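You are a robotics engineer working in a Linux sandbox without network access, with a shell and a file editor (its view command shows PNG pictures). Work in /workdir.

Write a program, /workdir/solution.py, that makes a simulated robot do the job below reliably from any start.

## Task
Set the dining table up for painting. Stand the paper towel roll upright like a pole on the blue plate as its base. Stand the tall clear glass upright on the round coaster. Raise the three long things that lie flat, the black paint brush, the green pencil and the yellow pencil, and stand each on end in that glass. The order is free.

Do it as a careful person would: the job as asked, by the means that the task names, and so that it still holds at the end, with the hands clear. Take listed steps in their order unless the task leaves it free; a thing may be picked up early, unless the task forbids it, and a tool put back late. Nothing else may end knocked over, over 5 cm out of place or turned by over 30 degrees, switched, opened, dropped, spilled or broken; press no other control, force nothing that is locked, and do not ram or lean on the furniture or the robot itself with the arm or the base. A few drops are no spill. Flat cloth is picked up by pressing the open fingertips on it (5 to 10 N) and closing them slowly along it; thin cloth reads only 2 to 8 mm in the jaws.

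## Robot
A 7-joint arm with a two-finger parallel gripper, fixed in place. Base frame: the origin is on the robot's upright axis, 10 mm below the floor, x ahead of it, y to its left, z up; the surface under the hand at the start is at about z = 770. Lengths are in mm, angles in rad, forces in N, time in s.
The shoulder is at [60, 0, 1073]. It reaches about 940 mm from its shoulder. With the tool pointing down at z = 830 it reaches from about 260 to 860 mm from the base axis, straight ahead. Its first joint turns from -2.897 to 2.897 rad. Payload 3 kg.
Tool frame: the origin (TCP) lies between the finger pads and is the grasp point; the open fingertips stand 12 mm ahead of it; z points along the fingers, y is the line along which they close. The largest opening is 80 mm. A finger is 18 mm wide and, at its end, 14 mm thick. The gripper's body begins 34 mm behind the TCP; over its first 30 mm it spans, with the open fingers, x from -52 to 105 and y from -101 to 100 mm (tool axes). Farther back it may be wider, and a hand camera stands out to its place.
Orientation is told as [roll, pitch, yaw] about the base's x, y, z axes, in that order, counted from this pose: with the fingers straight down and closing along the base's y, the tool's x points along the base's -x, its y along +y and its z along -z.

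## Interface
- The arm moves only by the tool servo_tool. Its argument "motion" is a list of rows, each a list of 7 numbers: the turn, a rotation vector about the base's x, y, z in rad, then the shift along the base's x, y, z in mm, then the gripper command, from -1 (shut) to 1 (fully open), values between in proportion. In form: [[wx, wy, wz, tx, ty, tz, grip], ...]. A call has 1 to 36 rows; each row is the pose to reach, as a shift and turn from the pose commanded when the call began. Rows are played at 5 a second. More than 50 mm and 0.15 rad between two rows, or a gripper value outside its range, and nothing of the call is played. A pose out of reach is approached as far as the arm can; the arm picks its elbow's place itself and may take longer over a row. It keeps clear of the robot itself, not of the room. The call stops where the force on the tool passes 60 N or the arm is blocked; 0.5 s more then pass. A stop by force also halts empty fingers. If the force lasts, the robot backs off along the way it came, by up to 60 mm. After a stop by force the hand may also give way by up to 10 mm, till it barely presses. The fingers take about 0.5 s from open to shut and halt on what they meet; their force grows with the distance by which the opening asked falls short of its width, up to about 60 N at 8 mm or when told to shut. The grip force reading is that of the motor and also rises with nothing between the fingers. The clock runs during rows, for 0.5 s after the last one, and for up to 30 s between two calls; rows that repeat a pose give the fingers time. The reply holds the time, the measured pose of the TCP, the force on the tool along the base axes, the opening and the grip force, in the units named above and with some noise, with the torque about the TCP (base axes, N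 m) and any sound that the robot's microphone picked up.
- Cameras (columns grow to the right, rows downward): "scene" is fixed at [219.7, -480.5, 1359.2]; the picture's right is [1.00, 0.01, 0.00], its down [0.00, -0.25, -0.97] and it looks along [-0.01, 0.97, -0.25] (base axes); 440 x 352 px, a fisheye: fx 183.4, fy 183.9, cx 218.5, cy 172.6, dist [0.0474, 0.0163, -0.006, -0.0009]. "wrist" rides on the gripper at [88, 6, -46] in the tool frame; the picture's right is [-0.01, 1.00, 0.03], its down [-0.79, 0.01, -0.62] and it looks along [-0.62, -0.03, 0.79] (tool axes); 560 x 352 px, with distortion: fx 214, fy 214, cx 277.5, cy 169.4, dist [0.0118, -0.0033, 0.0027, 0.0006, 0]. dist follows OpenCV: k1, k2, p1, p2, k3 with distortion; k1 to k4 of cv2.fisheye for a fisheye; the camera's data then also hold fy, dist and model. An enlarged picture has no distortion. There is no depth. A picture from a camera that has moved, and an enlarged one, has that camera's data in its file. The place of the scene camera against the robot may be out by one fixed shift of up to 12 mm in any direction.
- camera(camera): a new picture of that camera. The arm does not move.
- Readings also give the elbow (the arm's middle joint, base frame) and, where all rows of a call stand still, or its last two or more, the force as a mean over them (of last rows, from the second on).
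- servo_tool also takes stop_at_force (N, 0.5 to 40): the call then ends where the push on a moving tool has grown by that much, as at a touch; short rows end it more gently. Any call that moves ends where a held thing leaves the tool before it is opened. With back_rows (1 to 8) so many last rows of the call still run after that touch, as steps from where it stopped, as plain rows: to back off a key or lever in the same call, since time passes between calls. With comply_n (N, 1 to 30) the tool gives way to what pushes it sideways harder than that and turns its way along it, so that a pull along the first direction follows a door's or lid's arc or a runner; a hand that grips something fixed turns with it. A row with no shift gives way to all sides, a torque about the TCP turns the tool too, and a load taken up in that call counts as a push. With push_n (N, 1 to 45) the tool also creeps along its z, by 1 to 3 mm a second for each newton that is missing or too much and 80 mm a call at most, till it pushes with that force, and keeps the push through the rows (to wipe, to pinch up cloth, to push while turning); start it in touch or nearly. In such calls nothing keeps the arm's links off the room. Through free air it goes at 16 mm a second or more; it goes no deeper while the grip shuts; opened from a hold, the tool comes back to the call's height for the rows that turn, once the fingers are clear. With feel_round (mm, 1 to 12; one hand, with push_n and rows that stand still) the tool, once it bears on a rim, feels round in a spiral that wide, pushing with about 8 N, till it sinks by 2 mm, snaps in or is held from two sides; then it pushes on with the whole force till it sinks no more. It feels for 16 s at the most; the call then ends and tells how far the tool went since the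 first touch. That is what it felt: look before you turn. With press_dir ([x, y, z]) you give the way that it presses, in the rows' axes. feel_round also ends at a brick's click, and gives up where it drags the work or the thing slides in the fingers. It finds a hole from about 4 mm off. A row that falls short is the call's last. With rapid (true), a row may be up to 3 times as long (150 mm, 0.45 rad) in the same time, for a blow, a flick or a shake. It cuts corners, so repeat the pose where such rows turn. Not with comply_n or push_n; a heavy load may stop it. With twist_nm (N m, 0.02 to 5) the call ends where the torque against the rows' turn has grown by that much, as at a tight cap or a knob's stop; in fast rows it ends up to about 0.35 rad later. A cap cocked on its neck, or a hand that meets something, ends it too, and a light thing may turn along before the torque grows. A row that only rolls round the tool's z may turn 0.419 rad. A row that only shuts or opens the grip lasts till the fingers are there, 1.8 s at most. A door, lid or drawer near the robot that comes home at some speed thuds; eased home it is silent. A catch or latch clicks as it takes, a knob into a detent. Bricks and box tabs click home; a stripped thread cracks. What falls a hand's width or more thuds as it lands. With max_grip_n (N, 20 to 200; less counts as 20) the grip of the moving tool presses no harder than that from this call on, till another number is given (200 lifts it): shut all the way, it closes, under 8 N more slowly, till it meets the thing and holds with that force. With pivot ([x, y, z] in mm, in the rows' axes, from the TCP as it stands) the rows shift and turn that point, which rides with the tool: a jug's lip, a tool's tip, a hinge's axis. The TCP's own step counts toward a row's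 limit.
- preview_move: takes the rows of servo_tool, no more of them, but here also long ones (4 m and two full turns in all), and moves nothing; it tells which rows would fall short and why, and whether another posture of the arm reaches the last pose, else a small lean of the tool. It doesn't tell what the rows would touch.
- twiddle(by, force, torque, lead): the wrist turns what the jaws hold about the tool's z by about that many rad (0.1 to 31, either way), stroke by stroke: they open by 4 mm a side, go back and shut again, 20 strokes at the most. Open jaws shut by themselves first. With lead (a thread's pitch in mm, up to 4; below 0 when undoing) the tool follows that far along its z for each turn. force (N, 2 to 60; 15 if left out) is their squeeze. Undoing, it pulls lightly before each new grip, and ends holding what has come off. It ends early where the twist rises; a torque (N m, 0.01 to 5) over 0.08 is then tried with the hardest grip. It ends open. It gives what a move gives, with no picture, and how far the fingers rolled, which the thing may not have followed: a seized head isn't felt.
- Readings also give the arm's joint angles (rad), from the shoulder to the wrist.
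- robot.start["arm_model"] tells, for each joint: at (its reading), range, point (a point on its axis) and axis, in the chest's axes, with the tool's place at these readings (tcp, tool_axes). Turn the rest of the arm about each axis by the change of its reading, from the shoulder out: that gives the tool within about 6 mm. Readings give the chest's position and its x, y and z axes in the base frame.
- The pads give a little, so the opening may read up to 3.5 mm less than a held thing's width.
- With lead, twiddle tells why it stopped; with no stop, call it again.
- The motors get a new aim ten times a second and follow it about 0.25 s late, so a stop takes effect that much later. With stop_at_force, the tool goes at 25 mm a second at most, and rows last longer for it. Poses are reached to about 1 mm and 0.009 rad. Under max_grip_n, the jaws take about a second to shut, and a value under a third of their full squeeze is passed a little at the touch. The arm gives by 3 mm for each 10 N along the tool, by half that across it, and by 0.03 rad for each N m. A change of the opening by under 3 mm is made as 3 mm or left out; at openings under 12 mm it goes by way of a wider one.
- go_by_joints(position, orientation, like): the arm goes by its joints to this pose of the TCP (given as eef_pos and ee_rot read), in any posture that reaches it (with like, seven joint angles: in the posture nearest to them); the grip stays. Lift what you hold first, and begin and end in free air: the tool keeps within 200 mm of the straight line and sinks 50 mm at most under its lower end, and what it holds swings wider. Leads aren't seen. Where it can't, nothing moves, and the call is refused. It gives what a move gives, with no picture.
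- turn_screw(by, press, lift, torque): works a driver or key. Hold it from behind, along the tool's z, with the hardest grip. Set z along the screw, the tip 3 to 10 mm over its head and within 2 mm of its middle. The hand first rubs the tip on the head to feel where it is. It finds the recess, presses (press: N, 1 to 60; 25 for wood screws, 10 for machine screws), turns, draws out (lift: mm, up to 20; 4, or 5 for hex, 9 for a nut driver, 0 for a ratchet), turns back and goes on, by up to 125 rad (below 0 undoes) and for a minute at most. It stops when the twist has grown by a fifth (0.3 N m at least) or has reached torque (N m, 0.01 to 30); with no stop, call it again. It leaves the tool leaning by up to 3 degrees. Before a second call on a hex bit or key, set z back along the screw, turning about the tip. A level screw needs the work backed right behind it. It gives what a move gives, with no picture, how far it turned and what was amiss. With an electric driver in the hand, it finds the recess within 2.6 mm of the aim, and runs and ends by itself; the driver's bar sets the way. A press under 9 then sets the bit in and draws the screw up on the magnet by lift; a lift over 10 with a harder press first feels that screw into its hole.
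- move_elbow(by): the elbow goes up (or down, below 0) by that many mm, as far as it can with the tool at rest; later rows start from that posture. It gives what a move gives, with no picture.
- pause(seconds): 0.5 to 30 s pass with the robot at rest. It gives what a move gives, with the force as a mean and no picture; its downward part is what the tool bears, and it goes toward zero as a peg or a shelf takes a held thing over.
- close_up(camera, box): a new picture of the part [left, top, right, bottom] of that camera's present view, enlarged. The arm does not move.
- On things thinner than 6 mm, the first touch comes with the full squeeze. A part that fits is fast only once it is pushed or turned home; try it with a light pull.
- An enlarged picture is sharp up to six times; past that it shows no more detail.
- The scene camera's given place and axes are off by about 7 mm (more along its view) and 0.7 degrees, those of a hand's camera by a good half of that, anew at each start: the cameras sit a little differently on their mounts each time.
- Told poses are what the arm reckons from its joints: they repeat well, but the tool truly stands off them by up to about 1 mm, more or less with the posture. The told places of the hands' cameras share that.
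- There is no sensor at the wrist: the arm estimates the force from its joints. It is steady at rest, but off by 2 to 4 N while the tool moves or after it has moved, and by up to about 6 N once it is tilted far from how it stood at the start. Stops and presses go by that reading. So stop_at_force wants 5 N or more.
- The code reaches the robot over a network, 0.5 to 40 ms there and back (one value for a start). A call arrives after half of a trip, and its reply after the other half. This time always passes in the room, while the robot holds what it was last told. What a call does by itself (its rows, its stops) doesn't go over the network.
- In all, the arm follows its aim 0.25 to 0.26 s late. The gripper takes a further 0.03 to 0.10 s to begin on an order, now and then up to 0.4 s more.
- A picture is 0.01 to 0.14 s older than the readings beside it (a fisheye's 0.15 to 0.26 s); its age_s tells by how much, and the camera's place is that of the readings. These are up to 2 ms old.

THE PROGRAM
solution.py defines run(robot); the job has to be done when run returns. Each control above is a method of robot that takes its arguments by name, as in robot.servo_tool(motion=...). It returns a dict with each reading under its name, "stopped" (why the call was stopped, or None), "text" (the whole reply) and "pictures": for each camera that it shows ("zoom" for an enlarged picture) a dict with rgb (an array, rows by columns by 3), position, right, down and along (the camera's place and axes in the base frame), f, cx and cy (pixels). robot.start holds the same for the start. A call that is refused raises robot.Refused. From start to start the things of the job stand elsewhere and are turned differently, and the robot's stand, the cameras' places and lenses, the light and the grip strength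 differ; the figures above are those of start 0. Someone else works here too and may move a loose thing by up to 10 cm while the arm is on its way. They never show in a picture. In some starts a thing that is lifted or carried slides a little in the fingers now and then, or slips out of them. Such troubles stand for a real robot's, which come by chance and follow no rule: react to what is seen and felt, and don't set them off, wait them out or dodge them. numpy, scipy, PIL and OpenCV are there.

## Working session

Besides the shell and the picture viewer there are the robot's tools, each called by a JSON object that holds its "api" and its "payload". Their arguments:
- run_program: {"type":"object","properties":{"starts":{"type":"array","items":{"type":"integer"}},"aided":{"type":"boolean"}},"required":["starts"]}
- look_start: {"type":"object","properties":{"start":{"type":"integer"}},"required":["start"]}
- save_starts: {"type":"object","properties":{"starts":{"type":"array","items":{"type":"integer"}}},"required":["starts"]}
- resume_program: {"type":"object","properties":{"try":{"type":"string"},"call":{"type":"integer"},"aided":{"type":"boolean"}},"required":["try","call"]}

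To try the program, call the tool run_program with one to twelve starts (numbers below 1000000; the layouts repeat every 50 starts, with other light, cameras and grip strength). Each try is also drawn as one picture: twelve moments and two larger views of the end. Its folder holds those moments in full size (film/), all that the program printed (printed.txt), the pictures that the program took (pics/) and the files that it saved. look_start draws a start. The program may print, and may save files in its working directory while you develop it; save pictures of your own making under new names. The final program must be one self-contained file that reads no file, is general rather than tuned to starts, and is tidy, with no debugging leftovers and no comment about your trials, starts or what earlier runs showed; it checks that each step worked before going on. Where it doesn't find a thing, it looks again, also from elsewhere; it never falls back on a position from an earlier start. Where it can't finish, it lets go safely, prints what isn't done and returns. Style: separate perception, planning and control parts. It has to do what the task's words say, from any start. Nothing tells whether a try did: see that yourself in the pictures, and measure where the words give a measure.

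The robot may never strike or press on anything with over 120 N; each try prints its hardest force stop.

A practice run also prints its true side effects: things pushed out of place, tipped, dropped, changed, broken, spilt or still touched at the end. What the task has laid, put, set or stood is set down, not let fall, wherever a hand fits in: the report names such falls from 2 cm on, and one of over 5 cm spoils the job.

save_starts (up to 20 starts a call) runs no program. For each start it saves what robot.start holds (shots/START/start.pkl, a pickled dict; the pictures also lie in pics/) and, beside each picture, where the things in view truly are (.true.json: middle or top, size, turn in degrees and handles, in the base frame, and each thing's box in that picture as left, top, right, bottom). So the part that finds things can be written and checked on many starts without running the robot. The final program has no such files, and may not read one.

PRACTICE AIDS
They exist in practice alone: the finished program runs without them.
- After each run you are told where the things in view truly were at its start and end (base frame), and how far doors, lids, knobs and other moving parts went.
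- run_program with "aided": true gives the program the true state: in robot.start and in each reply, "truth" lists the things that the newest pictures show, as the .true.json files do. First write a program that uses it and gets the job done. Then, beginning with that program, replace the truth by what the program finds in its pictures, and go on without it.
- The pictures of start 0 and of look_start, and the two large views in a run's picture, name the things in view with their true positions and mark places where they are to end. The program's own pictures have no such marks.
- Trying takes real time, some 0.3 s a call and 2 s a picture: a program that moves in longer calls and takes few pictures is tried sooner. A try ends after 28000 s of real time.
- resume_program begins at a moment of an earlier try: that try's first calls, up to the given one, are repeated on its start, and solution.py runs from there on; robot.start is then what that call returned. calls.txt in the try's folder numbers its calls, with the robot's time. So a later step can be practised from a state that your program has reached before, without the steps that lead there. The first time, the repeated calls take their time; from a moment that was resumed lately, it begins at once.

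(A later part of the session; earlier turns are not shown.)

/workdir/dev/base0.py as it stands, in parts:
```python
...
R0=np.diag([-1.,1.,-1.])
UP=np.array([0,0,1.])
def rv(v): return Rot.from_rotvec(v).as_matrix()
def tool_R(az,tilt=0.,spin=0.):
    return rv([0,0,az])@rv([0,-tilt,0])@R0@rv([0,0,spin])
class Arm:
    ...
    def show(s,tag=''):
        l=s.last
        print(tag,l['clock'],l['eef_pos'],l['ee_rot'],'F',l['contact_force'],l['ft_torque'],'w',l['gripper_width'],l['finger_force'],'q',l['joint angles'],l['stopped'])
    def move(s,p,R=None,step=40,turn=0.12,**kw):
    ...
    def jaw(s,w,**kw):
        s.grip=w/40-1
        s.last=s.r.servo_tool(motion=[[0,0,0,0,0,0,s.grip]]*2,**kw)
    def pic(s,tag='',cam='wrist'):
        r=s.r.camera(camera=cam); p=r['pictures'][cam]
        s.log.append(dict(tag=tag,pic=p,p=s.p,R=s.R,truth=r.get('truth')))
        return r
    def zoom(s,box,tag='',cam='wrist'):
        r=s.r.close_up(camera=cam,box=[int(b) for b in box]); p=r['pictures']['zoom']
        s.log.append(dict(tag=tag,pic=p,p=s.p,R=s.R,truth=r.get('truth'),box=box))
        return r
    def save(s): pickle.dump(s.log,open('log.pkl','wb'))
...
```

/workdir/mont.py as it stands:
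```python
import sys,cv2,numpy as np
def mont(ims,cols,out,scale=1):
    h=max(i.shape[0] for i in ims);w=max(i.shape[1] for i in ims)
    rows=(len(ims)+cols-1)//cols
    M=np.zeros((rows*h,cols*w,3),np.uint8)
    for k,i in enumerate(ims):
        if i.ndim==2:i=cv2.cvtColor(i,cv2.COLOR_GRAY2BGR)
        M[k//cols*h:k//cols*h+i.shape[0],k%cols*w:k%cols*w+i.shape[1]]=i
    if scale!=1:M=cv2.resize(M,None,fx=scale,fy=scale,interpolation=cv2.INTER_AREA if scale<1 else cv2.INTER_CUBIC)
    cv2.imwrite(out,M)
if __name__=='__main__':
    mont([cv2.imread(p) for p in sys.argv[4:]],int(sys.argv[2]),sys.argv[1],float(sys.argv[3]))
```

View /workdir/v/a.png

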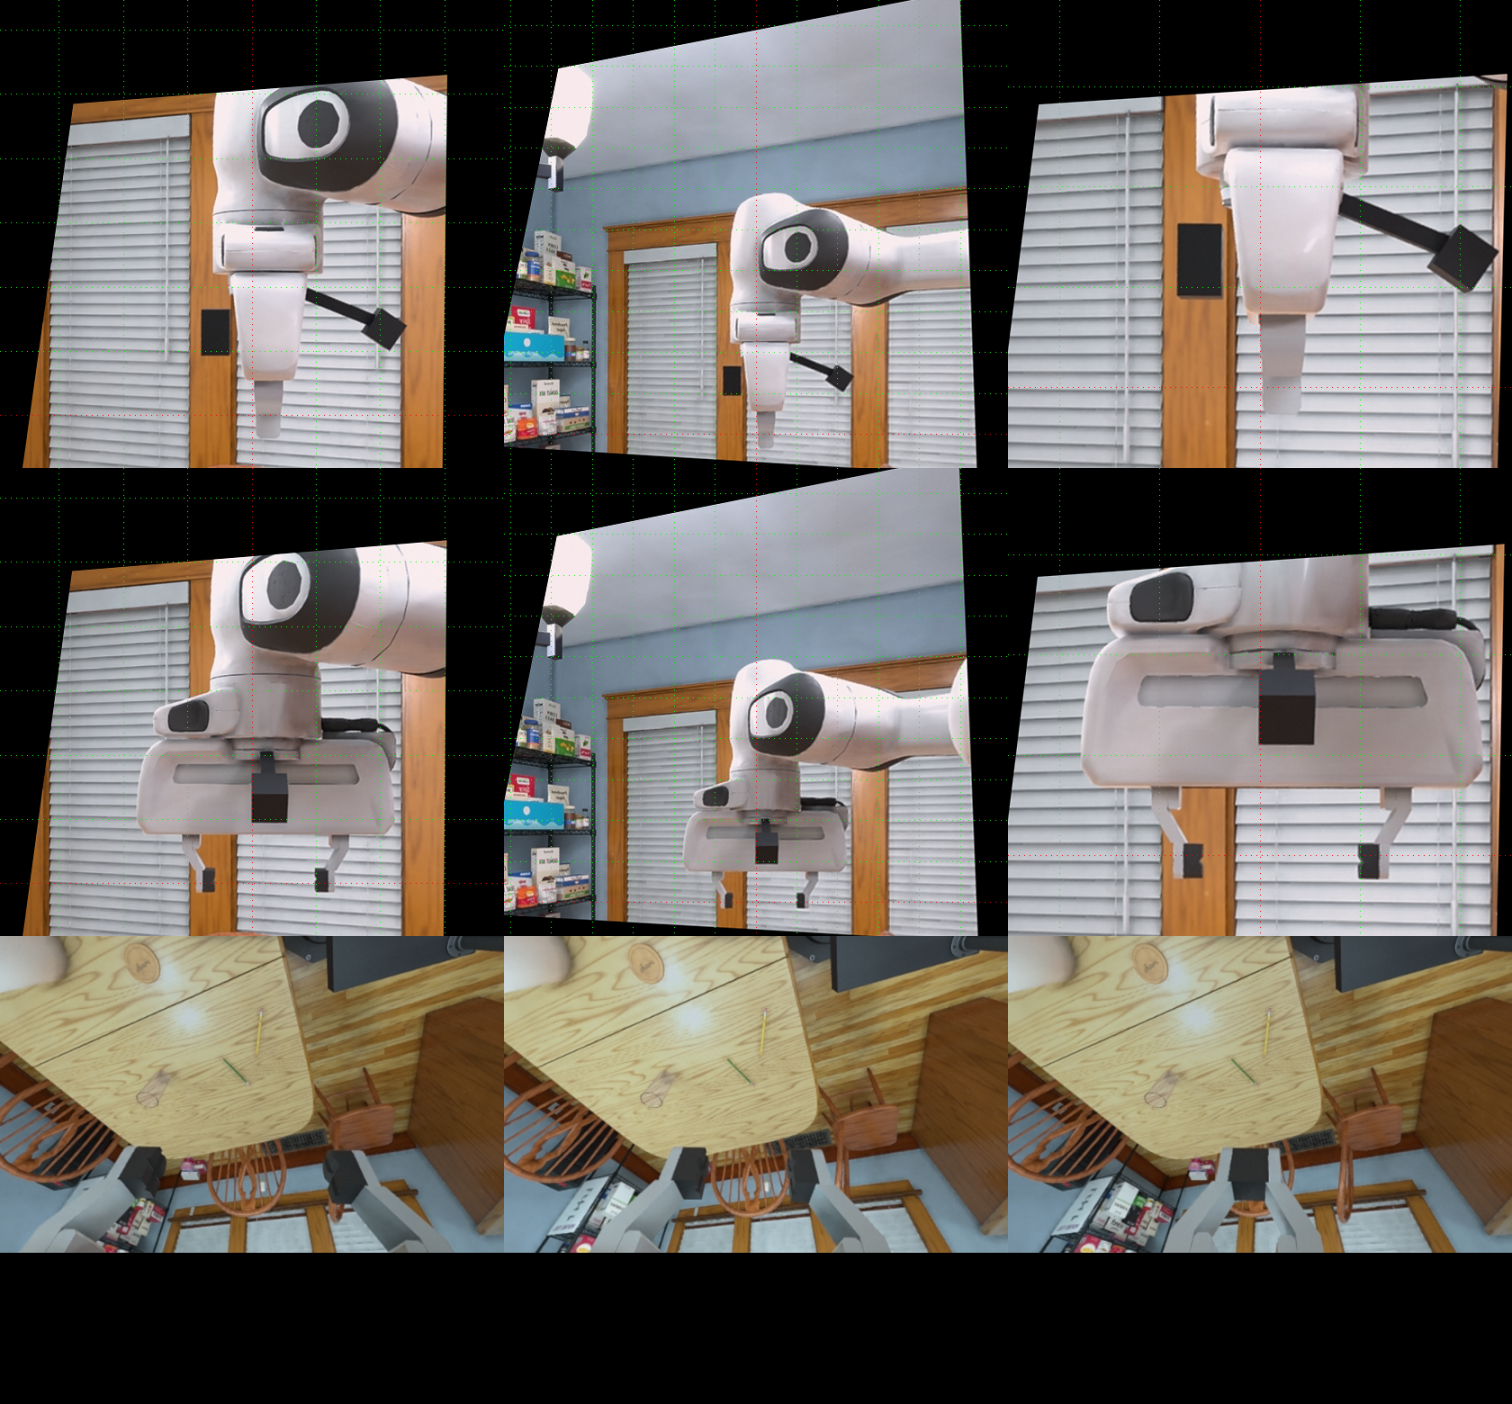

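```bash
cd /workdir; cat > dev/kin0.py <<'E'
class Kin:
    def __init__(s,start):
        m=start['arm_model']; A=np.array(start['chest axes']).T; o=np.array(start['chest position'])
        s.at=np.array(m['at']); s.lim=np.array(m['range'])
        s.pt=np.array(m['point'])@A.T+o; ax=np.array(m['axis'])@A.T; s.ax=ax/np.linalg.norm(ax,axis=1)[:,None]
        s.tcp=A@np.array(m['tcp'])+o; s.Rt=Rot.from_matrix(A@np.array(m['tool_axes']).T).as_matrix()
        s.K=np.array([np.cross(np.eye(3),a) for a in s.ax]); s.K2=s.K@s.K
    def fk(s,q):
        q=np.atleast_2d(q)-s.at; n=len(q)
        R=np.tile(np.eye(3),(n,1,1)); t=np.zeros((n,3)); P=[];Z=[]
        for i in range(7):
            p=R@s.pt[i]+t; P.append(p); Z.append(R@s.ax[i])
            R=R@(np.eye(3)+np.sin(q[:,i,None,None])*s.K[i]+(1-np.cos(q[:,i,None,None]))*s.K2[i])
            t=p-R@s.pt[i]
        return R@s.tcp+t,R@s.Rt,np.stack(P,1),np.stack(Z,1)
    def ik(s,p,R,q,it=60,margin=0.05):
        q=np.atleast_2d(q).astype(float).copy()
        for _ in range(it):
            x,Rx,P,Z=s.fk(q)
            e=np.concatenate([(p-x)/500,Rot.from_matrix(R@Rx.transpose(0,2,1)).as_rotvec()],1)
            J=np.concatenate([np.cross(Z,x[:,None]-P)/500,Z],2)
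            d=(J@np.linalg.solve(J.transpose(0,2,1)@J+1e-3*np.eye(6),e[...,None]))[...,0]
            d*=np.minimum(1,0.4/np.maximum(np.abs(d).max(1,keepdims=True),1e-9))
            q=np.clip(q+d,s.lim[:,0]+margin,s.lim[:,1]-margin)
        return q,np.linalg.norm(e,axis=1)
def rpy(R): return [float(x) for x in Rot.from_matrix(R@R0).as_euler('xyz')]
def things(r,name): return [t for t in r['truth'] if name in t['name']]
def tr(r,name): return [(t['centre'],t['yaw'],t['tilt'],t['foot_top_z']) for t in things(r,name)]
def fproj(pic,P):
    d=np.asarray(P,float)-pic['position']
    v=np.array([d@pic['right'],d@pic['down'],d@pic['along']])
    r=np.hypot(v[0],v[1]);th=np.arctan2(r,v[2]);k=pic['dist']
    td=th*(1+k[0]*th**2+k[1]*th**4+k[2]*th**6+k[3]*th**8)
    return np.array([pic['cx']+pic['f']*td*v[0]/r,pic['cy']+pic['fy']*td*v[1]/r])
def szoom(a,P,h=36):
    u=fproj(a.r.start['pictures']['scene'],P); return a.zoom([u[0]-h,u[1]-h,u[0]+h,u[1]+h],'g','scene')
def goj(a,k,p,R,seed=None):
    az=np.arctan2(p[1],p[0]-60)
    seeds=[[az,0.3,0,1.6,q5,1.0,q7] for q7 in (-3,-1.5,0,1.5) for q5 in (0,-1,1)] if seed is None else [seed]
    q,e=k.ik(np.array(p),R,seeds)
    c=e*1e3+np.abs(q[:,2])+np.abs(q[:,4])*.3; q=q[c.argmin()]
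    t=a.last['clock'];q0=np.array(a.last['joint angles'])
    a.last=a.r.go_by_joints(position=[float(x) for x in p],orientation=rpy(R),like=[float(x) for x in q])
    print('goj',np.round(q,3),e[c.argmin()].round(4),'dt',round(a.last['clock']-t,2),'dq',np.abs(q-q0).max().round(2),'err',np.round(a.p-p,1)); a.show()
E
cat > dev/e3.py <<'E'
def run(robot):
    a=Arm(robot);k=Kin(robot.start)
    roll=things(robot.start,'roll')[0]; plate=things(robot.start,'plate')[0]; g=things(robot.start,'glass')[0]; co=things(robot.start,'coaster')[0]
    c=np.array(roll['centre']); c[2]=roll['foot_top_z'][1]; zt=roll['foot_top_z'][0]
    az=np.arctan2(c[1],c[0]-60)
    R=tool_R(az+0.5,0.35,np.pi)
    y=R[:,1]*np.sign(R[:,1]@[np.cos(az),np.sin(az),0])
    p=c-47.5*y-9*UP
    a.jaw(74)
    goj(a,k,p+50*UP,R)
    print('fk',k.fk(a.last['joint angles'])[0]-a.p)
    a.move(p+30*UP,R);a.pic('pre')
    a.move(p,R,step=5,stop_at_force=6); a.show('in'); print(tr(a.last,'roll'))
    szoom(a,c);a.pic('in')
    a.jaw(0,max_grip_n=30); a.show('shut'); print(tr(a.last,'roll'))
    a.move(a.p+45*UP,R,step=10); a.show('up'); print(tr(a.last,'roll'))
    print(robot.pause(seconds=0.5)['contact_force'])
    szoom(a,c-100*UP,50);a.pic('up')
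    pc=np.array(plate['centre']); az2=np.arctan2(pc[1],pc[0]-60); Q=rv([0,0,az2-az]); R=Q@R; y=Q@y
    p2=np.array([pc[0],pc[1],p[2]])-47.5*y
    a.move(p2+45*UP,R,step=25); a.show('over'); print(tr(a.last,'roll'));a.pic('over')
    a.move(p2,R,step=3,stop_at_force=6); a.show('down'); print(tr(a.last,'roll'));print(a.last['text'][:200])
    a.jaw(74); a.show('open'); print(tr(a.last,'roll'))
    a.move(a.p+60*UP,R,step=10); a.show('out'); print(tr(a.last,'roll'),tr(a.last,'plate'))
    szoom(a,pc+60*UP)
    a.jaw(80)
    # glass
    c=np.array(g['centre']); c[2]=zt+140
    az=np.arctan2(c[1],c[0]-60)
    R=tool_R(az,0.5,np.pi)
    goj(a,k,c+200*UP,R)
    a.move(c+30*UP,R);a.pic('gpre')
    a.move(c-8*UP,R,step=5,stop_at_force=6); a.show('in'); print(tr(a.last,'glass'));a.pic('gin')
    a.jaw(0,max_grip_n=30); a.show('shut'); print(tr(a.last,'glass'))
    a.move(a.p+40*UP,R,step=10); a.show('up'); print(tr(a.last,'glass'))
    print(robot.pause(seconds=0.5)['contact_force'])
    szoom(a,c);a.pic('gup')
    pc=np.array(co['centre']); pc[2]=zt+147-8
    a.move(pc+30*UP,R,step=25); a.show('over'); print(tr(a.last,'glass'));a.pic('gover')
    a.move(pc-8*UP,R,step=3,stop_at_force=6); a.show('down'); print(tr(a.last,'glass'))
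    a.jaw(80); a.show('open'); print(tr(a.last,'glass'))
    a.move(a.p+60*UP,R,step=10); a.show('out'); print(tr(a.last,'glass'),tr(a.last,'coaster'))
    a.save()
E
cat dev/base0.py dev/kin0.py dev/e3.py > solution.py
```

```text
(no output)
```

{"api": "run_program", "payload": {"starts": [18], "aided": true}}

```text
start 18: the program ran to its end; ended at 43 s after 34 calls; force stops 0; side effects: none; picture: runs/007_start18/film.png
truly, at the start (base frame, mm): paper towel roll middle [850.0, 25.0, 903.0], turned 17.0 degrees; waffle plate middle [665.0, -231.0, 776.0], turned -26.0 degrees; water glass middle [733.0, 240.0, 834.0], turned 117.0 degrees; coaster middle [637.0, 43.0, 767.0], turned -87.0 degrees; paint brush middle [485.0, 30.0, 772.0], turned -90.0 degrees; pencil middle [690.0, 418.0, 768.0], turned -75.0 degrees; pencil middle [460.0, 364.0, 768.0], turned -79.0 degrees
truly, at the end (base frame, mm): paper towel roll middle [667.0, -229.0, 917.0], turned -5.0 degrees; waffle plate middle [668.0, -230.0, 776.0], turned -26.0 degrees; water glass middle [636.0, 42.0, 841.0], turned 118.0 degrees; coaster middle [637.0, 43.0, 767.0], turned -87.0 degrees; paint brush middle [485.0, 30.0, 772.0], turned -90.0 degrees; pencil middle [690.0, 418.0, 768.0], turned -75.0 degrees; pencil middle [460.0, 364.0, 768.0], turned -79.0 degrees
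ngles: [-1.18
open 21.8 [659.2, -184.4, 1047.7] [-0.005, 0.356, -3.005] F [-0.9, -0.1, -0.4] [-0.07, -0.22, 0.01] w 74.0 0.1 q [-1.192, 0.192, 0.894, 2.082, 0.021, 0.621, -3.625] None
[([667.0, -229.0, 917.0], -5.0, 1, [775.0, 1059.0])]
out 23.5 [658.4, -184.0, 1107.7] [0.0, 0.351, -3.011] F [-1.3, 0.4, -1.6] [-0.1, -0.25, -0.03] w 74.0 0.1 q [-1.216, 0.094, 0.909, 2.002, 0.11, 0.768, -3.66] None
[([667.0, -229.0, 917.0], -5.0, 1, [775.0, 1059.0])] [([668.0, -230.0, 776.0], -26.0, 0, [764.0, 789.0])]
goj [ 0.328  0.263  0.015  1.812 -0.007  0.567 -3.137] 0.0 dt 3.3 dq 1.54 err [-0.2  0.4  0.1]
 27.7 [732.8, 240.4, 1104.1] [-0.003, 0.499, -2.805] F [-1.0, -0.1, -0.9] [-0.04, -0.25, -0.05] w 80.0 0.1 q [0.304, 0.264, 0.042, 1.812, -0.017, 0.567, -3.126] None
in 31.3 [733.0, 239.8, 895.2] [0.005, 0.501, -2.792] F [-1.4, -0.7, -1.2] [0.05, -0.16, 0.2] w 80.0 0.0 q [0.316, 0.578, 0.023, 1.922, -0.059, 0.143, -3.103] None
[([733.0, 240.0, 834.0], 117.0, 0, [764.0, 904.0])]
shut 32.6 [733.0, 240.1, 895.2] [-0.001, 0.501, -2.796] F [0.0, 0.7, -0.8] [0.01, -0.09, 0.1] w 70.8 30.6 q [0.309, 0.579, 0.031, 1.92, -0.054, 0.141, -3.107] None
[([733.0, 240.0, 834.0], 118.0, 0, [764.0, 904.0])]
up 33.9 [733.1, 240.2, 935.6] [-0.002, 0.501, -2.805] F [-0.9, -0.7, -3.9] [0.03, -0.2, 0.09] w 70.8 30.8 q [0.302, 0.501, 0.037, 1.927, -0.065, 0.215, -3.087] None
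[([733.0, 240.0, 874.0], 117.0, 0, [804.0, 945.0])]
[-0.7, -0.7, -3.8]
over 37.2 [636.3, 43.4, 933.3] [0.002, 0.497, -2.794] F [-1.1, -0.9, -3.4] [0.08, -0.17, 0.08] w 70.8 30.4 q [-0.656, 0.253, 0.709, 2.424, 0.009, 0.052, -3.501] None
[([636.0, 43.0, 872.0], 118.0, 0, [802.0, 942.0])]
down 40.3 [637.0, 42.4, 902.3] [0.002, 0.497, -2.794] F [-1.3, 0.4, -2.7] [-0.16, -0.25, -0.01] w 70.8 31.2 q [-0.604, 0.342, 0.602, 2.41, -0.286, -0.016, -3.274] stopped in row 13: the force on the tool changed by as much as was asked; the commanded pose now lies on the row's line, as far along as the tool got
[([636.0, 42.0, 841.0], 118.0, 0, [771.0, 911.0])]
open 41.2 [637.0, 42.3, 902.4] [0.002, 0.497, -2.794] F [-1.6, 0.6, -0.6] [-0.18, -0.23, -0.02] w 80.0 0.0 q [-0.604, 0.342, 0.602, 2.41, -0.286, -0.016, -3.274] None
[([636.0, 42.0, 841.0], 118.0, 0, [771.0, 911.0])]
out 42.9 [636.7, 42.6, 962.4] [0.004, 0.499, -2.801] F [-1.0, -0.3, -1.8] [-0.01, -0.18, 0.02] w 80.0 0.0 q [-0.97, 0.239, 0.997, 2.417, -0.216, 0.126, -3.307] None
[([636.0, 42.0, 841.0], 118.0, 0, [771.0, 911.0])] [([637.0, 43.0, 767.0], -87.0, 0, [764.0, 771.0])]
```

```bash
cd /workdir; head -16 runs/007_start18/printed.txt | cut -c1-220;  python3 mont.py v/a.png 4 0.75 $(ls runs/007_start18/pics/*.png | tail -n +3)
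```

```text
goj [-0.195  0.556  0.333  1.378 -0.023  0.917 -3.598] 0.0002 dt 6.5 dq 4.29 err [-0.3 -0.4 -0.1]
 7.4 [825.6, 65.5, 1083.9] [-0.004, 0.355, -2.616] F [-0.2, -1.3, -0.4] [0.08, 0.0, 0.12] w 74.0 0.0 q [-0.206, 0.557, 0.346, 1.382, -0.026, 0.913, -3.592] None
fk [[ 0.17178441 -0.05054848 -0.60462668]]
in 10.0 [826.0, 65.7, 1032.8] [0.002, 0.348, -2.606] F [-1.2, 0.9, -0.3] [-0.14, -0.03, 0.08] w 74.0 0.1 q [-0.208, 0.597, 0.344, 1.45, -0.045, 0.812, -3.601] None
[([850.0, 25.0, 903.0], 17.0, 0, [764.0, 1043.0])]
shut 11.7 [825.7, 65.6, 1034.0] [-0.002, 0.344, -2.606] F [-1.0, 0.8, 1.1] [0.07, 0.01, -0.02] w 57.2 26.8 q [-0.208, 0.597, 0.346, 1.445, -0.044, 0.82, -3.602] None
[([850.0, 25.0, 903.0], 17.0, 0, [764.0, 1043.0])]
up 13.2 [826.0, 66.0, 1078.4] [0.003, 0.349, -2.613] F [0.2, 1.2, -2.5] [-0.08, -0.05, 0.02] w 57.2 25.9 q [-0.209, 0.562, 0.354, 1.389, -0.044, 0.902, -3.585] None
[([851.0, 25.0, 948.0], 16.0, 0, [808.0, 1088.0])]
[0.4, 1.2, -2.4]
over 17.6 [658.6, -183.6, 1078.9] [0.0, 0.346, -3.006] F [-1.8, 0.8, -2.1] [-0.04, -0.26, 0.07] w 57.2 25.8 q [-1.215, 0.14, 0.916, 2.042, 0.063, 0.705, -3.641] None
[([665.0, -231.0, 948.0], -6.0, 0, [809.0, 1088.0])]
down 20.7 [659.1, -184.3, 1047.7] [0.003, 0.356, -3.002] F [-1.0, -0.7, -0.2] [-0.05, -0.2, 0.02] w 57.2 25.4 q [-1.189, 0.19, 0.892, 2.086, 0.012, 0.614, -3.618] stopped in row 13: the force on the tool changed by as mu
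[([668.0, -232.0, 917.0], -6.0, 1, [777.0, 1058.0])]
clock: 20.7
eef_pos: [659.1, -184.3, 1047.7]
```

View /workdir/v/a.png

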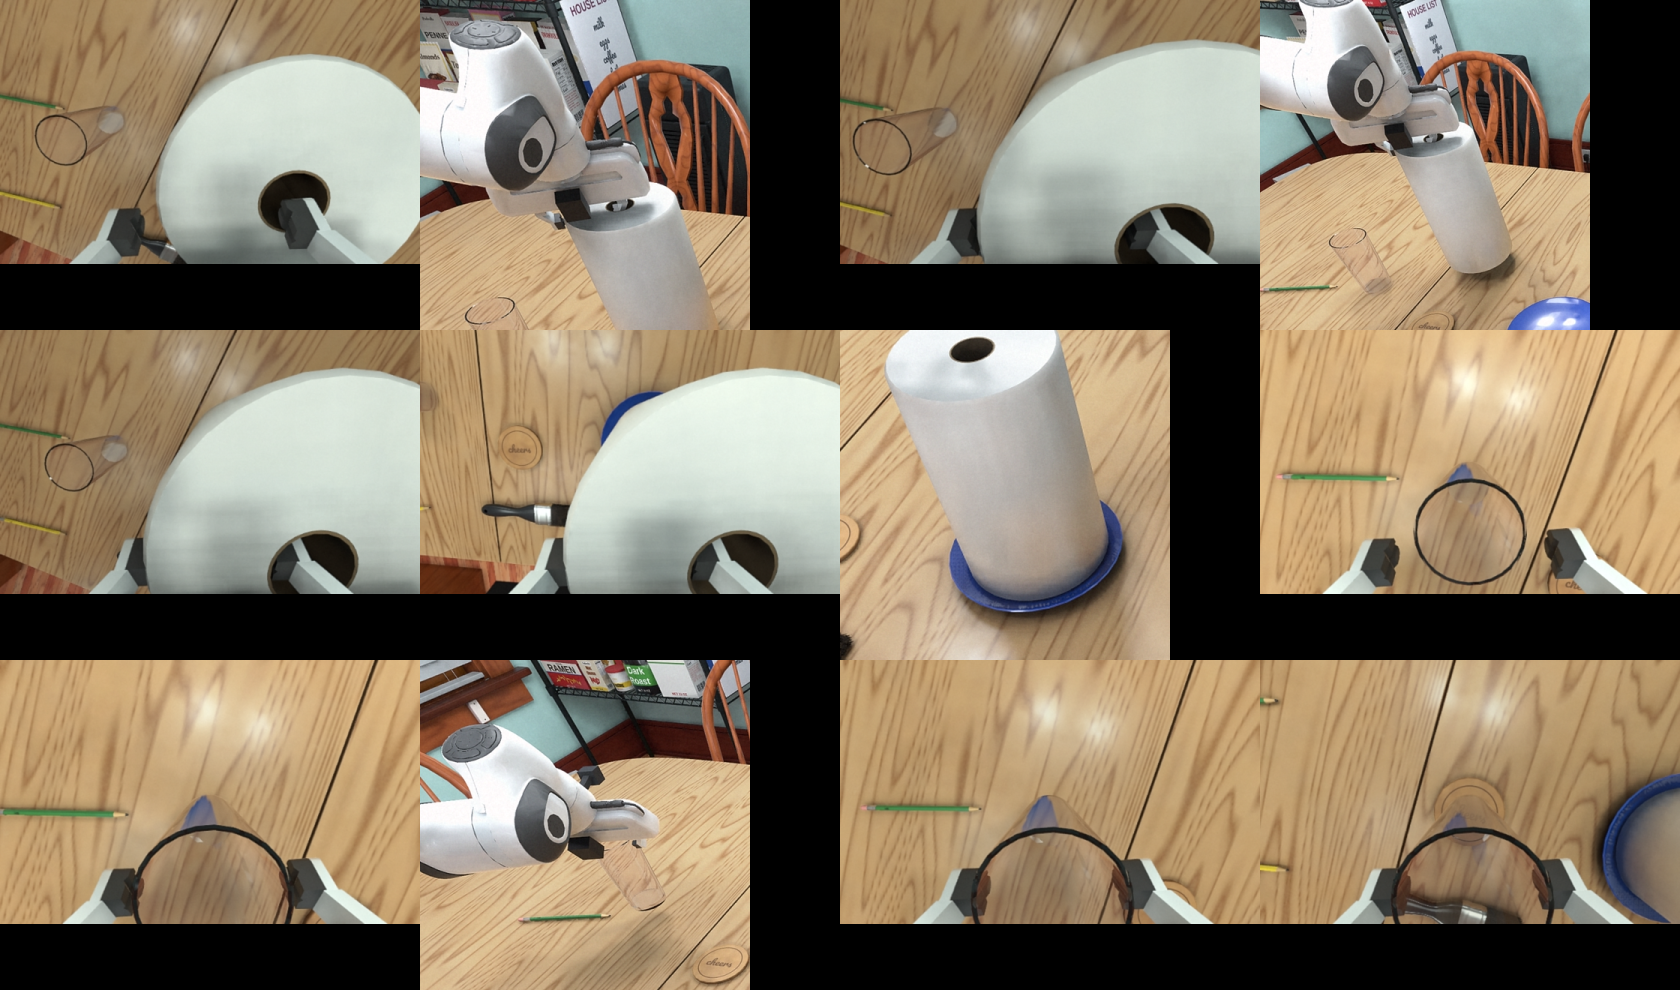

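```bash
cd /workdir; cat > dev/e4.py <<'E'
def hd(az): return np.array([np.cos(az),np.sin(az),0])
def goj2(a,k,p,R):
    az=np.arctan2(p[1],p[0]-60); rs=np.random.RandomState(0)
    seeds=np.array([az,0.3,0,1.8,0,0.8,-0.8])+rs.uniform(-1,1,(100,7))*[.8,.5,.8,.5,2,1,2.8]
    q,e=k.ik(np.array(p),R,seeds,margin=0.2)
    c=e*1e3+np.abs(q[:,2])+np.abs(q[:,4])*.3+(0.1/np.minimum(q-k.lim[:,0],k.lim[:,1]-q)).sum(1); q=q[c.argmin()]
    q0=np.array(a.last['joint angles'])
    for n in (1,3):
      try:
        for i in range(1,n+1):
            qq=q0+(q-q0)*i/n; x,Rx,_,_=k.fk(qq)
            a.last=a.r.go_by_joints(position=[float(x) for x in x[0]],orientation=rpy(Rx[0]),like=[float(x) for x in qq])
        break
      except a.r.Refused as ex: print('refused',ex)
    print('goj',np.round(q,2),e[c.argmin()].round(4),np.round(np.array(a.last['joint angles'])-q,2))
def st(a,tag):
    l=a.last
    print(tag,l['eef_pos'],l['contact_force'],l['gripper_width'],(l['stopped'] or '')[:30],[(list(map(int,np.array(t['centre'])-G)),t['tilt'],int(t['foot_top_z'][0]-G[2])) for t in l['truth'] if t['name'] in('pencil','paint brush') and t['centre'][2]>G[2]+8],list(map(int,things(l,'glass')[0]['centre']-G)))
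def put(a,k,t,sign,s,h,off,azi,lean=0,al=0.72,wo=30,wr=20,side=0):
    L=t['size'][0]; yaw=np.radians(t['yaw'])+(0 if sign>0 else np.pi); d=hd(yaw); zt=t['foot_top_z'][0]
    c=np.array(t['centre']); R=tool_R(yaw,al,np.pi)
    p=c-d*s; p[2]=zt+h
    a.jaw(wo)
    goj2(a,k,p+260*UP,R); a.move(p+15*UP,R); a.move(p-5*UP,R,step=3,stop_at_force=6); st(a,'touch'); print('h',a.p[2]-zt)
    a.move(a.p+1.5*UP,R)
    a.jaw(0,max_grip_n=40); st(a,'shut')
    tip=a.R.T@(c+d*L/2-a.p)
    a.move(a.p+280*UP,R); st(a,'up'); a.pic()
    Q=rv([0,0,azi])@rv([side,lean,0])@rv([0,np.pi/2,0])@rv([0,0,-yaw]); R=Q@R
    o=rv([0,0,azi])@np.array([*off,0])
    ax=-Q@d
    goj2(a,k,G+o+ax*190-R@tip,R); a.move(G+o+ax*150-R@tip,R); st(a,'over');a.pic()
    a.move(G+o+ax*0-R@tip,R,step=5,stop_at_force=5); st(a,'down');a.pic();szoom(a,G+130*UP,30)
    a.move(a.p+2*UP,R)
    a.jaw(wr); st(a,'open')
    a.move(a.p-60*R[:,2],R,step=10); st(a,'out');a.pic()
    a.move(a.p+100*UP,R)
def run(robot):
    global G
    a=Arm(robot);k=Kin(robot.start)
    a.last['truth']=a.pic('s','scene')['truth']
    g=things(a.last,'glass')[0]; G=np.array(g['centre']);G[2]=g['foot_top_z'][0]
    pe=things(a.last,'pencil'); br=things(a.last,'brush')[0]
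    put(a,k,br,-1,50,14,(0,0),0.,wo=70,wr=70)
    put(a,k,pe[0],1,70,14,(-10,14),0.)
    put(a,k,pe[1],1,70,14,(-10,-14),0.)
    a.move(G+[-40,0,300],tool_R(0,-0.3));a.pic()
    a.save()
E
cat dev/base0.py dev/kin0.py dev/e4.py > solution.py
```

```text
(no output)
```

{"api": "resume_program", "payload": {"try": "007_start18", "call": 34, "aided": true}}

```text
start 18: the program crashed; ended at 73 s after 14 calls; force stops 0; side effects: paint brush is still touched; picture: runs/008_start18/film.png
truly, at the start (base frame, mm): paper towel roll middle [850.0, 25.0, 903.0], turned 17.0 degrees; waffle plate middle [665.0, -231.0, 776.0], turned -26.0 degrees; water glass middle [733.0, 240.0, 834.0], turned 117.0 degrees; coaster middle [637.0, 43.0, 767.0], turned -87.0 degrees; paint brush middle [485.0, 30.0, 772.0], turned -90.0 degrees; pencil middle [690.0, 418.0, 768.0], turned -75.0 degrees; pencil middle [460.0, 364.0, 768.0], turned -79.0 degrees
truly, at the end (base frame, mm): paper towel roll middle [667.0, -229.0, 917.0], turned -5.0 degrees; waffle plate middle [668.0, -230.0, 776.0], turned -26.0 degrees; water glass middle [636.0, 42.0, 841.0], turned 118.0 degrees; coaster middle [637.0, 43.0, 767.0], turned -87.0 degrees; paint brush middle [637.0, 44.0, 890.0], turned 68.0 degrees; pencil middle [460.0, 364.0, 768.0], turned -79.0 degrees
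goj [-0.31 -0.19 -0.    2.42  0.72  1.27  0.91] 0.0 [-0.03 -0.    0.03 -0.    0.    0.   -0.  ]
touch [484.7, -20.4, 778.9] [0.8, 0.2, -1.7] 70.0 stopped in row 7: the force on [] [0, 0, 70]
h 14.899999999999977
shut [484.3, -20.1, 780.3] [0.7, 0.3, -1.1] 50.4  [] [0, 0, 70]
up [484.7, -20.2, 1060.8] [0.6, 0.5, -2.9] 50.4  [([-151, -12, 282], 1, 272)] [0, 0, 70]
goj [ 0.04  0.9   0.04  0.59  0.04  2.5  -3.04] 0.0192 [-0.01 -0.    0.01  0.   -0.01 -0.    0.01]
over [645.3, 43.9, 1080.9] [0.7, 2.7, -3.4] 50.4  [([1, 2, 259], 90, 149)] [0, 0, 70]
down [644.7, 44.3, 940.3] [1.5, 2.1, 0.8] 50.4 stopped in row 30: the force o [([1, 2, 119], 90, 9)] [0, 0, 70]
Traceback (most recent call last):
  File "solution.py", line 130, in run
    put(a,k,br,-1,50,14,(0,0),0.,wo=70,wr=70)
    ~~~^^^^^^^^^^^^^^^^^^^^^^^^^^^^^^^^^^^^^^
  File "solution.py", line 119, in put
    a.move(G+o+ax*0-R@tip,R,step=5,stop_at_force=5); st(a,'down');a.pic();szoom(a,G+130*UP,30)
                                                                          ~~~~~^^^^^^^^^^^^^^^
  File "solution.py", line 78, in szoom
    u=fproj(a.r.start['pictures']['scene'],P); return a.zoom([u[0]-h,u[1]-h,u[0]+h,u[1]+h],'g','scene')
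            ~~~~~~~~~~~~~~~~~~~~~^^^^^^^^^
KeyError: 'scene'
```

```bash
cd /workdir; sed -i "s/Q=rv(\[0,0,azi\])@rv(\[side,lean,0\])@/Q=rv([0,0,azi])@rv([side,lean,0])@rv([0,0,np.pi])@/; s/    a.last\['truth'\]=a.pic('s','scene')\['truth'\]/    r=a.pic('s','scene'); a.last['truth']=r['truth']; robot.start['pictures']['scene']=r['pictures']['scene']/" dev/e4.py; cat dev/base0.py dev/kin0.py dev/e4.py > solution.py
```

```text
(no output)
```

{"api": "resume_program", "payload": {"try": "007_start18", "call": 34, "aided": true}}

```text
start 18: the program ran to its end; ended at 147 s after 68 calls; force stops 0; side effects: none; picture: runs/009_start18/film.png
truly, at the start (base frame, mm): paper towel roll middle [850.0, 25.0, 903.0], turned 17.0 degrees; waffle plate middle [665.0, -231.0, 776.0], turned -26.0 degrees; water glass middle [733.0, 240.0, 834.0], turned 117.0 degrees; coaster middle [637.0, 43.0, 767.0], turned -87.0 degrees; paint brush middle [485.0, 30.0, 772.0], turned -90.0 degrees; pencil middle [690.0, 418.0, 768.0], turned -75.0 degrees; pencil middle [460.0, 364.0, 768.0], turned -79.0 degrees
truly, at the end (base frame, mm): paper towel roll middle [667.0, -229.0, 917.0], turned -5.0 degrees; waffle plate middle [668.0, -230.0, 776.0], turned -26.0 degrees; water glass middle [636.0, 42.0, 841.0], turned 118.0 degrees; coaster middle [637.0, 43.0, 767.0], turned -87.0 degrees; paint brush middle [637.0, 38.0, 890.0], turned -79.0 degrees; pencil middle [690.0, 418.0, 768.0], turned -75.0 degrees; pencil middle [626.0, 28.0, 866.0], turned 119.0 degrees
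0.    0.  ]
touch [484.6, -20.3, 778.9] [0.4, -0.6, -2.3] 70.0 stopped in row 7: the force on [] [0, 0, 70]
h 14.899999999999977
shut [484.3, -20.2, 780.4] [-0.2, 0.3, -2.5] 50.4  [] [0, 0, 70]
up [484.7, -19.7, 1061.1] [-0.3, 0.4, -4.3] 50.4  [([-151, -11, 282], 0, 273)] [0, 0, 70]
goj [-0.01 -0.18  0.    2.49 -0.57 -0.02  0.56] 0.0 [-0.04 -0.    0.05  0.01  0.06 -0.01 -0.05]
over [628.2, 41.1, 1080.6] [-1.3, -0.8, -1.8] 50.4  [([0, -1, 259], 90, 149)] [0, 0, 70]
down [627.5, 42.7, 940.6] [-2.5, 0.5, -0.7] 50.4 stopped in row 30: the force o [([0, 1, 119], 90, 9)] [0, 0, 70]
open [627.7, 41.8, 941.9] [-1.5, -0.1, -0.9] 70.4  [([0, 0, 119], 90, 9)] [0, 0, 70]
out [582.8, 41.7, 981.7] [-1.0, 0.2, -0.1] 70.4  [([0, 0, 119], 90, 9)] [0, 0, 70]
goj [ 1.16  1.03 -0.75  0.84 -0.03  1.67 -1.23] 0.1131 [-0.02 -0.02  0.07  0.01 -0.06 -0.01  0.02]
touch [644.4, 458.7, 867.4] [-1.9, 2.4, 1.6] 30.4  [([0, 0, 119], 90, 9)] [0, 0, 70]
h 103.39999999999998
shut [643.3, 457.2, 867.8] [-0.5, 1.5, 1.2] 0.0  [([0, 0, 119], 90, 9)] [0, 0, 70]
up [641.7, 455.8, 947.6] [-1.2, 1.9, 0.8] 0.0  [([0, 0, 119], 90, 9)] [0, 0, 70]
goj [ 0.04 -0.43 -0.    2.71 -1.12  0.03  1.14] 0.0 [ 0.01 -0.   -0.01  0.    0.01  0.   -0.01]
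over [528.4, 90.1, 1059.6] [-1.6, -0.4, -0.4] 0.0  [([0, 0, 119], 90, 9)] [0, 0, 70]
down [528.5, 89.2, 907.8] [-1.7, -0.2, -0.3] 0.0  [([0, 0, 119], 90, 9)] [0, 0, 70]
open [528.4, 89.1, 910.3] [-1.1, -0.1, -0.6] 20.0  [([0, 0, 119], 90, 9)] [0, 0, 70]
out [483.4, 88.9, 949.5] [-1.3, -1.0, 0.3] 20.0  [([0, 0, 119], 90, 9)] [0, 0, 70]
goj [ 1.01  0.45 -0.    1.54 -0.47  1.7  -0.68] 0.0 [ 0.01  0.   -0.01 -0.01  0.01  0.   -0.01]
touch [446.4, 432.7, 779.0] [-0.9, 2.6, 2.2] 30.0 stopped in row 7: the force on [([0, 0, 119], 90, 9)] [0, 0, 70]
h 15.0
shut [447.0, 432.7, 780.3] [-0.4, 2.8, 1.4] 6.4  [([0, 0, 119], 90, 9)] [0, 0, 70]
up [446.5, 432.3, 1060.8] [-1.0, 1.4, 1.9] 6.4  [([0, 0, 119], 90, 9), ([-176, 321, 277], 1, 272)] [0, 0, 70]
goj [-0.03 -0.22  0.    2.56 -0.45 -0.05  0.43] 0.0 [-0.   -0.    0.01  0.01  0.07  0.   -0.07]
over [613.0, 27.2, 1076.6] [-2.3, -0.3, 0.3] 6.4  [([2, 0, 119], 89, 9), ([-10, -15, 235], 90, 149)] [0, 0, 70]
down [614.3, 27.6, 936.1] [-1.9, -0.4, 3.6] 6.4  [([1, 0, 119], 89, 9), ([-10, -15, 95], 90, 9)] [0, 0, 70]
open [614.4, 27.7, 936.1] [-1.3, -0.3, -0.5] 20.4  [([1, 0, 119], 89, 9), ([-10, -15, 95], 90, 9)] [0, 0, 70]
out [568.9, 27.7, 975.1] [-2.1, -1.8, -0.5] 20.4  [([1, -4, 119], 90, 8), ([-10, -14, 95], 90, 9)] [0, 0, 70]
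```

```bash
cd /workdir; python3 mont.py v/a.png 4 0.75 $(ls runs/009_start18/pics/*.png | tail -n 16 | sed '6,10d')
```

```text
(no output)
```

View /workdir/v/a.png

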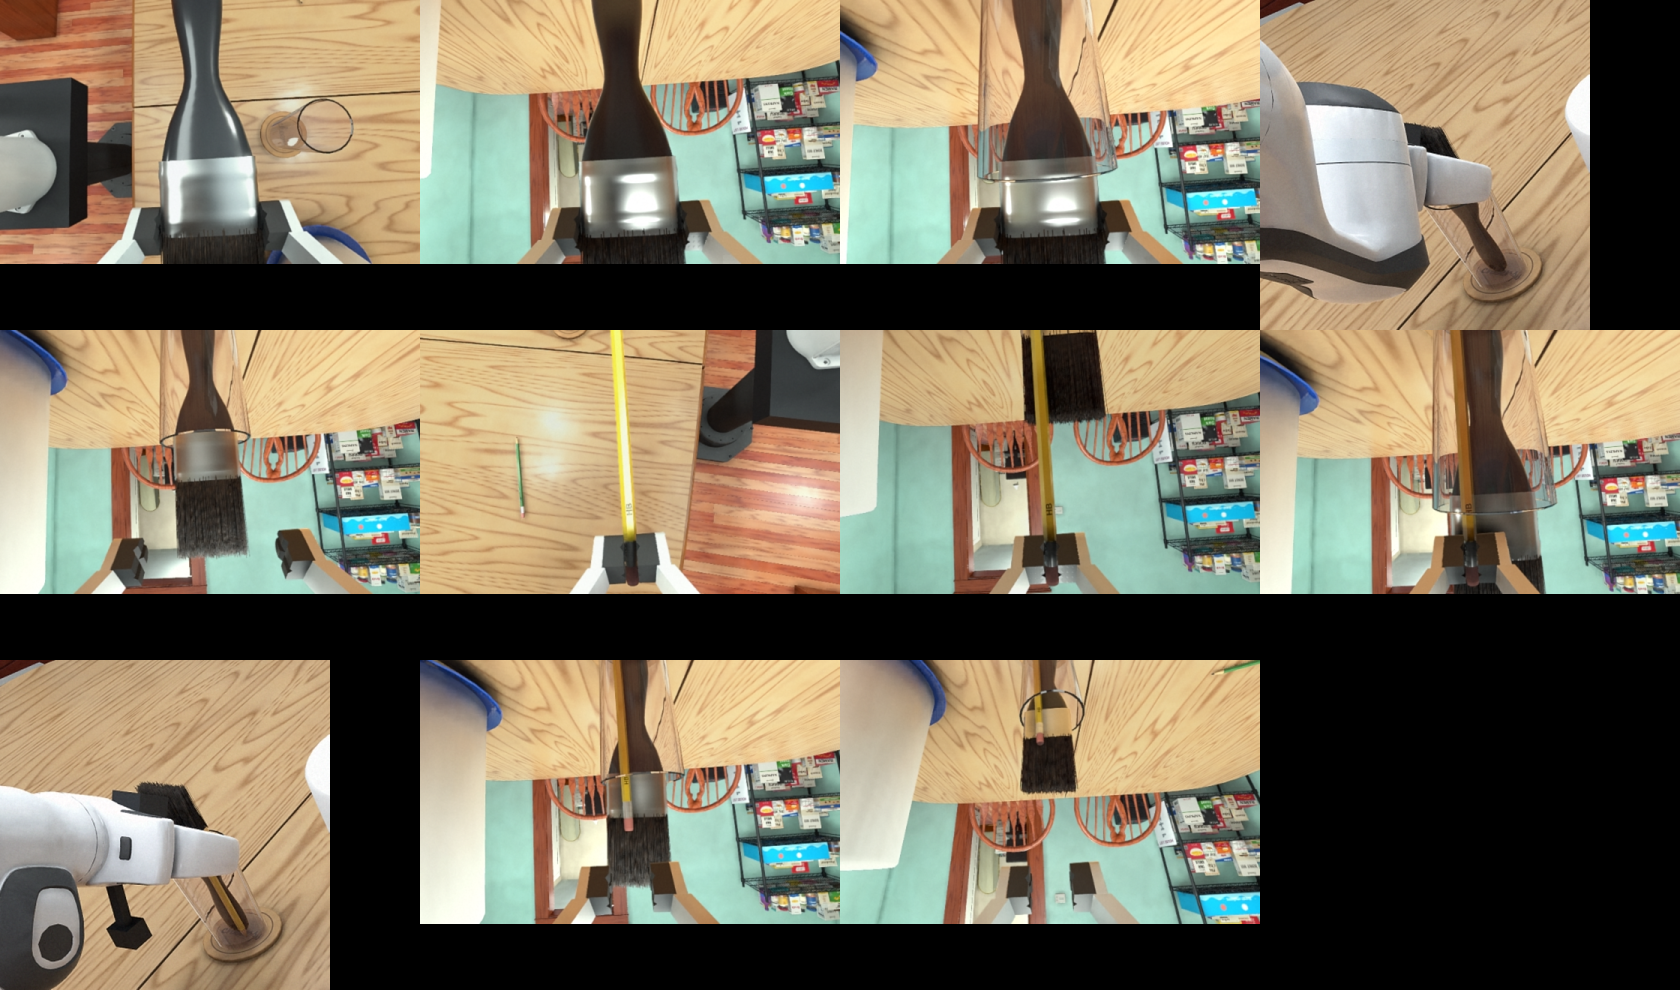

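```bash
cd /workdir; python3 mont.py v/a.png 3 1.2 shots/{0,50,100}/pics/000_scene.png; for s in 0 50 100; do cat shots/$s/pics/000_scene.json; echo; done
```

```text
{"position": [219.7, -480.5, 1359.2], "right": [0.9999, 0.0135, 0.0], "down": [0.0033, -0.2474, -0.9689], "along": [-0.0131, 0.9688, -0.2475], "f": 183.4, "cx": 218.5, "cy": 172.6, "fy": 183.9, "dist": [0.0474, 0.0163, -0.006, -0.0009], "model": "fisheye", "age_s": 0.229}
{"position": [55.8, -490.5, 1347.4], "right": [0.8515, -0.5243, 0.0], "down": [-0.438, -0.7114, -0.5496], "along": [0.2882, 0.468, -0.8354], "f": 193.2, "cx": 222.1, "cy": 178.9, "fy": 193.7, "dist": [0.02, 0.0081, -0.0071, -0.0009], "model": "fisheye", "age_s": 0.184}
{"position": [59.2, -482.3, 1361.3], "right": [0.8889, -0.4581, 0.0], "down": [-0.0656, -0.1273, -0.9897], "along": [0.4534, 0.8797, -0.1432], "f": 195.3, "cx": 213.7, "cy": 170.3, "fy": 195.8, "dist": [0.0079, 0.0106, -0.0096, -0.0008], "model": "fisheye", "age_s": 0.209}
```

View /workdir/v/a.png

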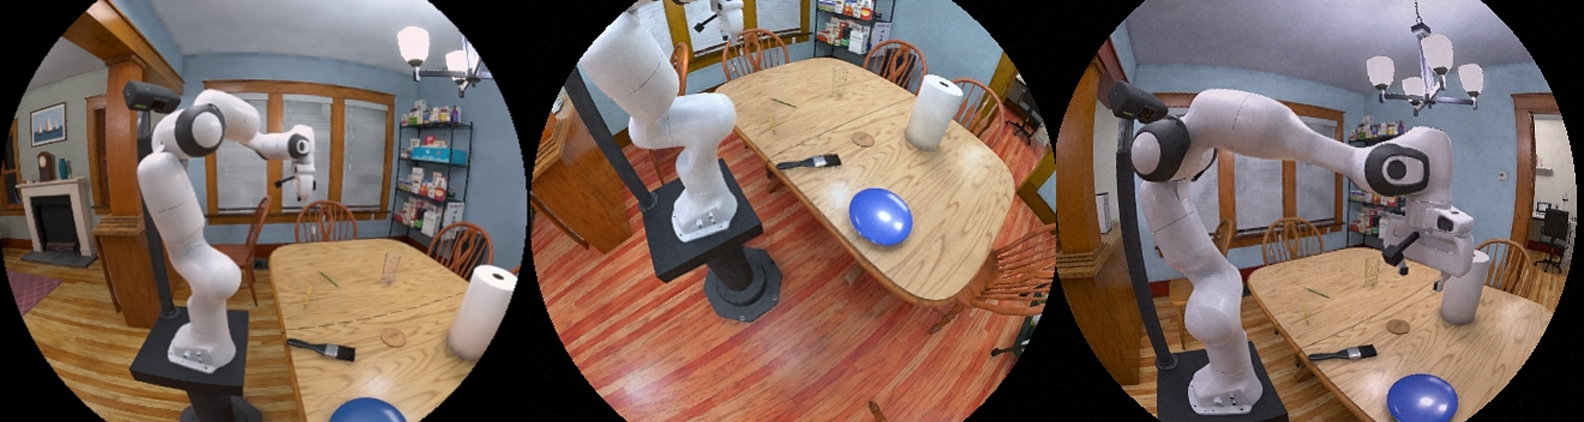

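{"api": "save_starts", "payload": {"starts": [54,104,154,204,254,304]}}

```text
shots/54: start.pkl, pics/000_scene.true.json, pics/000_wrist.true.json
shots/104: start.pkl, pics/000_scene.true.json, pics/000_wrist.true.json
shots/154: start.pkl, pics/000_scene.true.json, pics/000_wrist.true.json
shots/204: start.pkl, pics/000_scene.true.json, pics/000_wrist.true.json
shots/254: start.pkl, pics/000_scene.true.json, pics/000_wrist.true.json
shots/304: start.pkl, pics/000_scene.true.json, pics/000_wrist.true.json
```

```bash
cd /workdir; python3 -c "
import json,cv2,numpy as np
def ray(s,u,v):
    c=json.load(open(f'shots/{s}/pics/000_scene.json'))
    K=np.array([[c['f'],0,c['cx']],[0,c['fy'],c['cy']],[0,0,1]])
    x=cv2.fisheye.undistortPoints(np.array([[[u,v]]],float),K,np.array(c['dist']))[0,0]
    d=x[0]*np.array(c['right'])+x[1]*np.array(c['down'])+c['along'];return np.array(c['position']),d/np.linalg.norm(d)
for a,b in (((466,80),(1427,111)),((417,80),(1383,102))):
    r=[ray(0,a[0]/1.2,a[1]/1.2),ray(100,(b[0]-1056)/1.2,b[1]/1.2)]
    A=sum(np.eye(3)-np.outer(d,d) for o,d in r);B=sum((np.eye(3)-np.outer(d,d))@o for o,d in r);print(np.linalg.solve(A,B))
"
```

```text
[ 783.94237375   13.20085226 1596.2237524 ]
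[ 805.35103643  273.85826949 1675.30835812]
```

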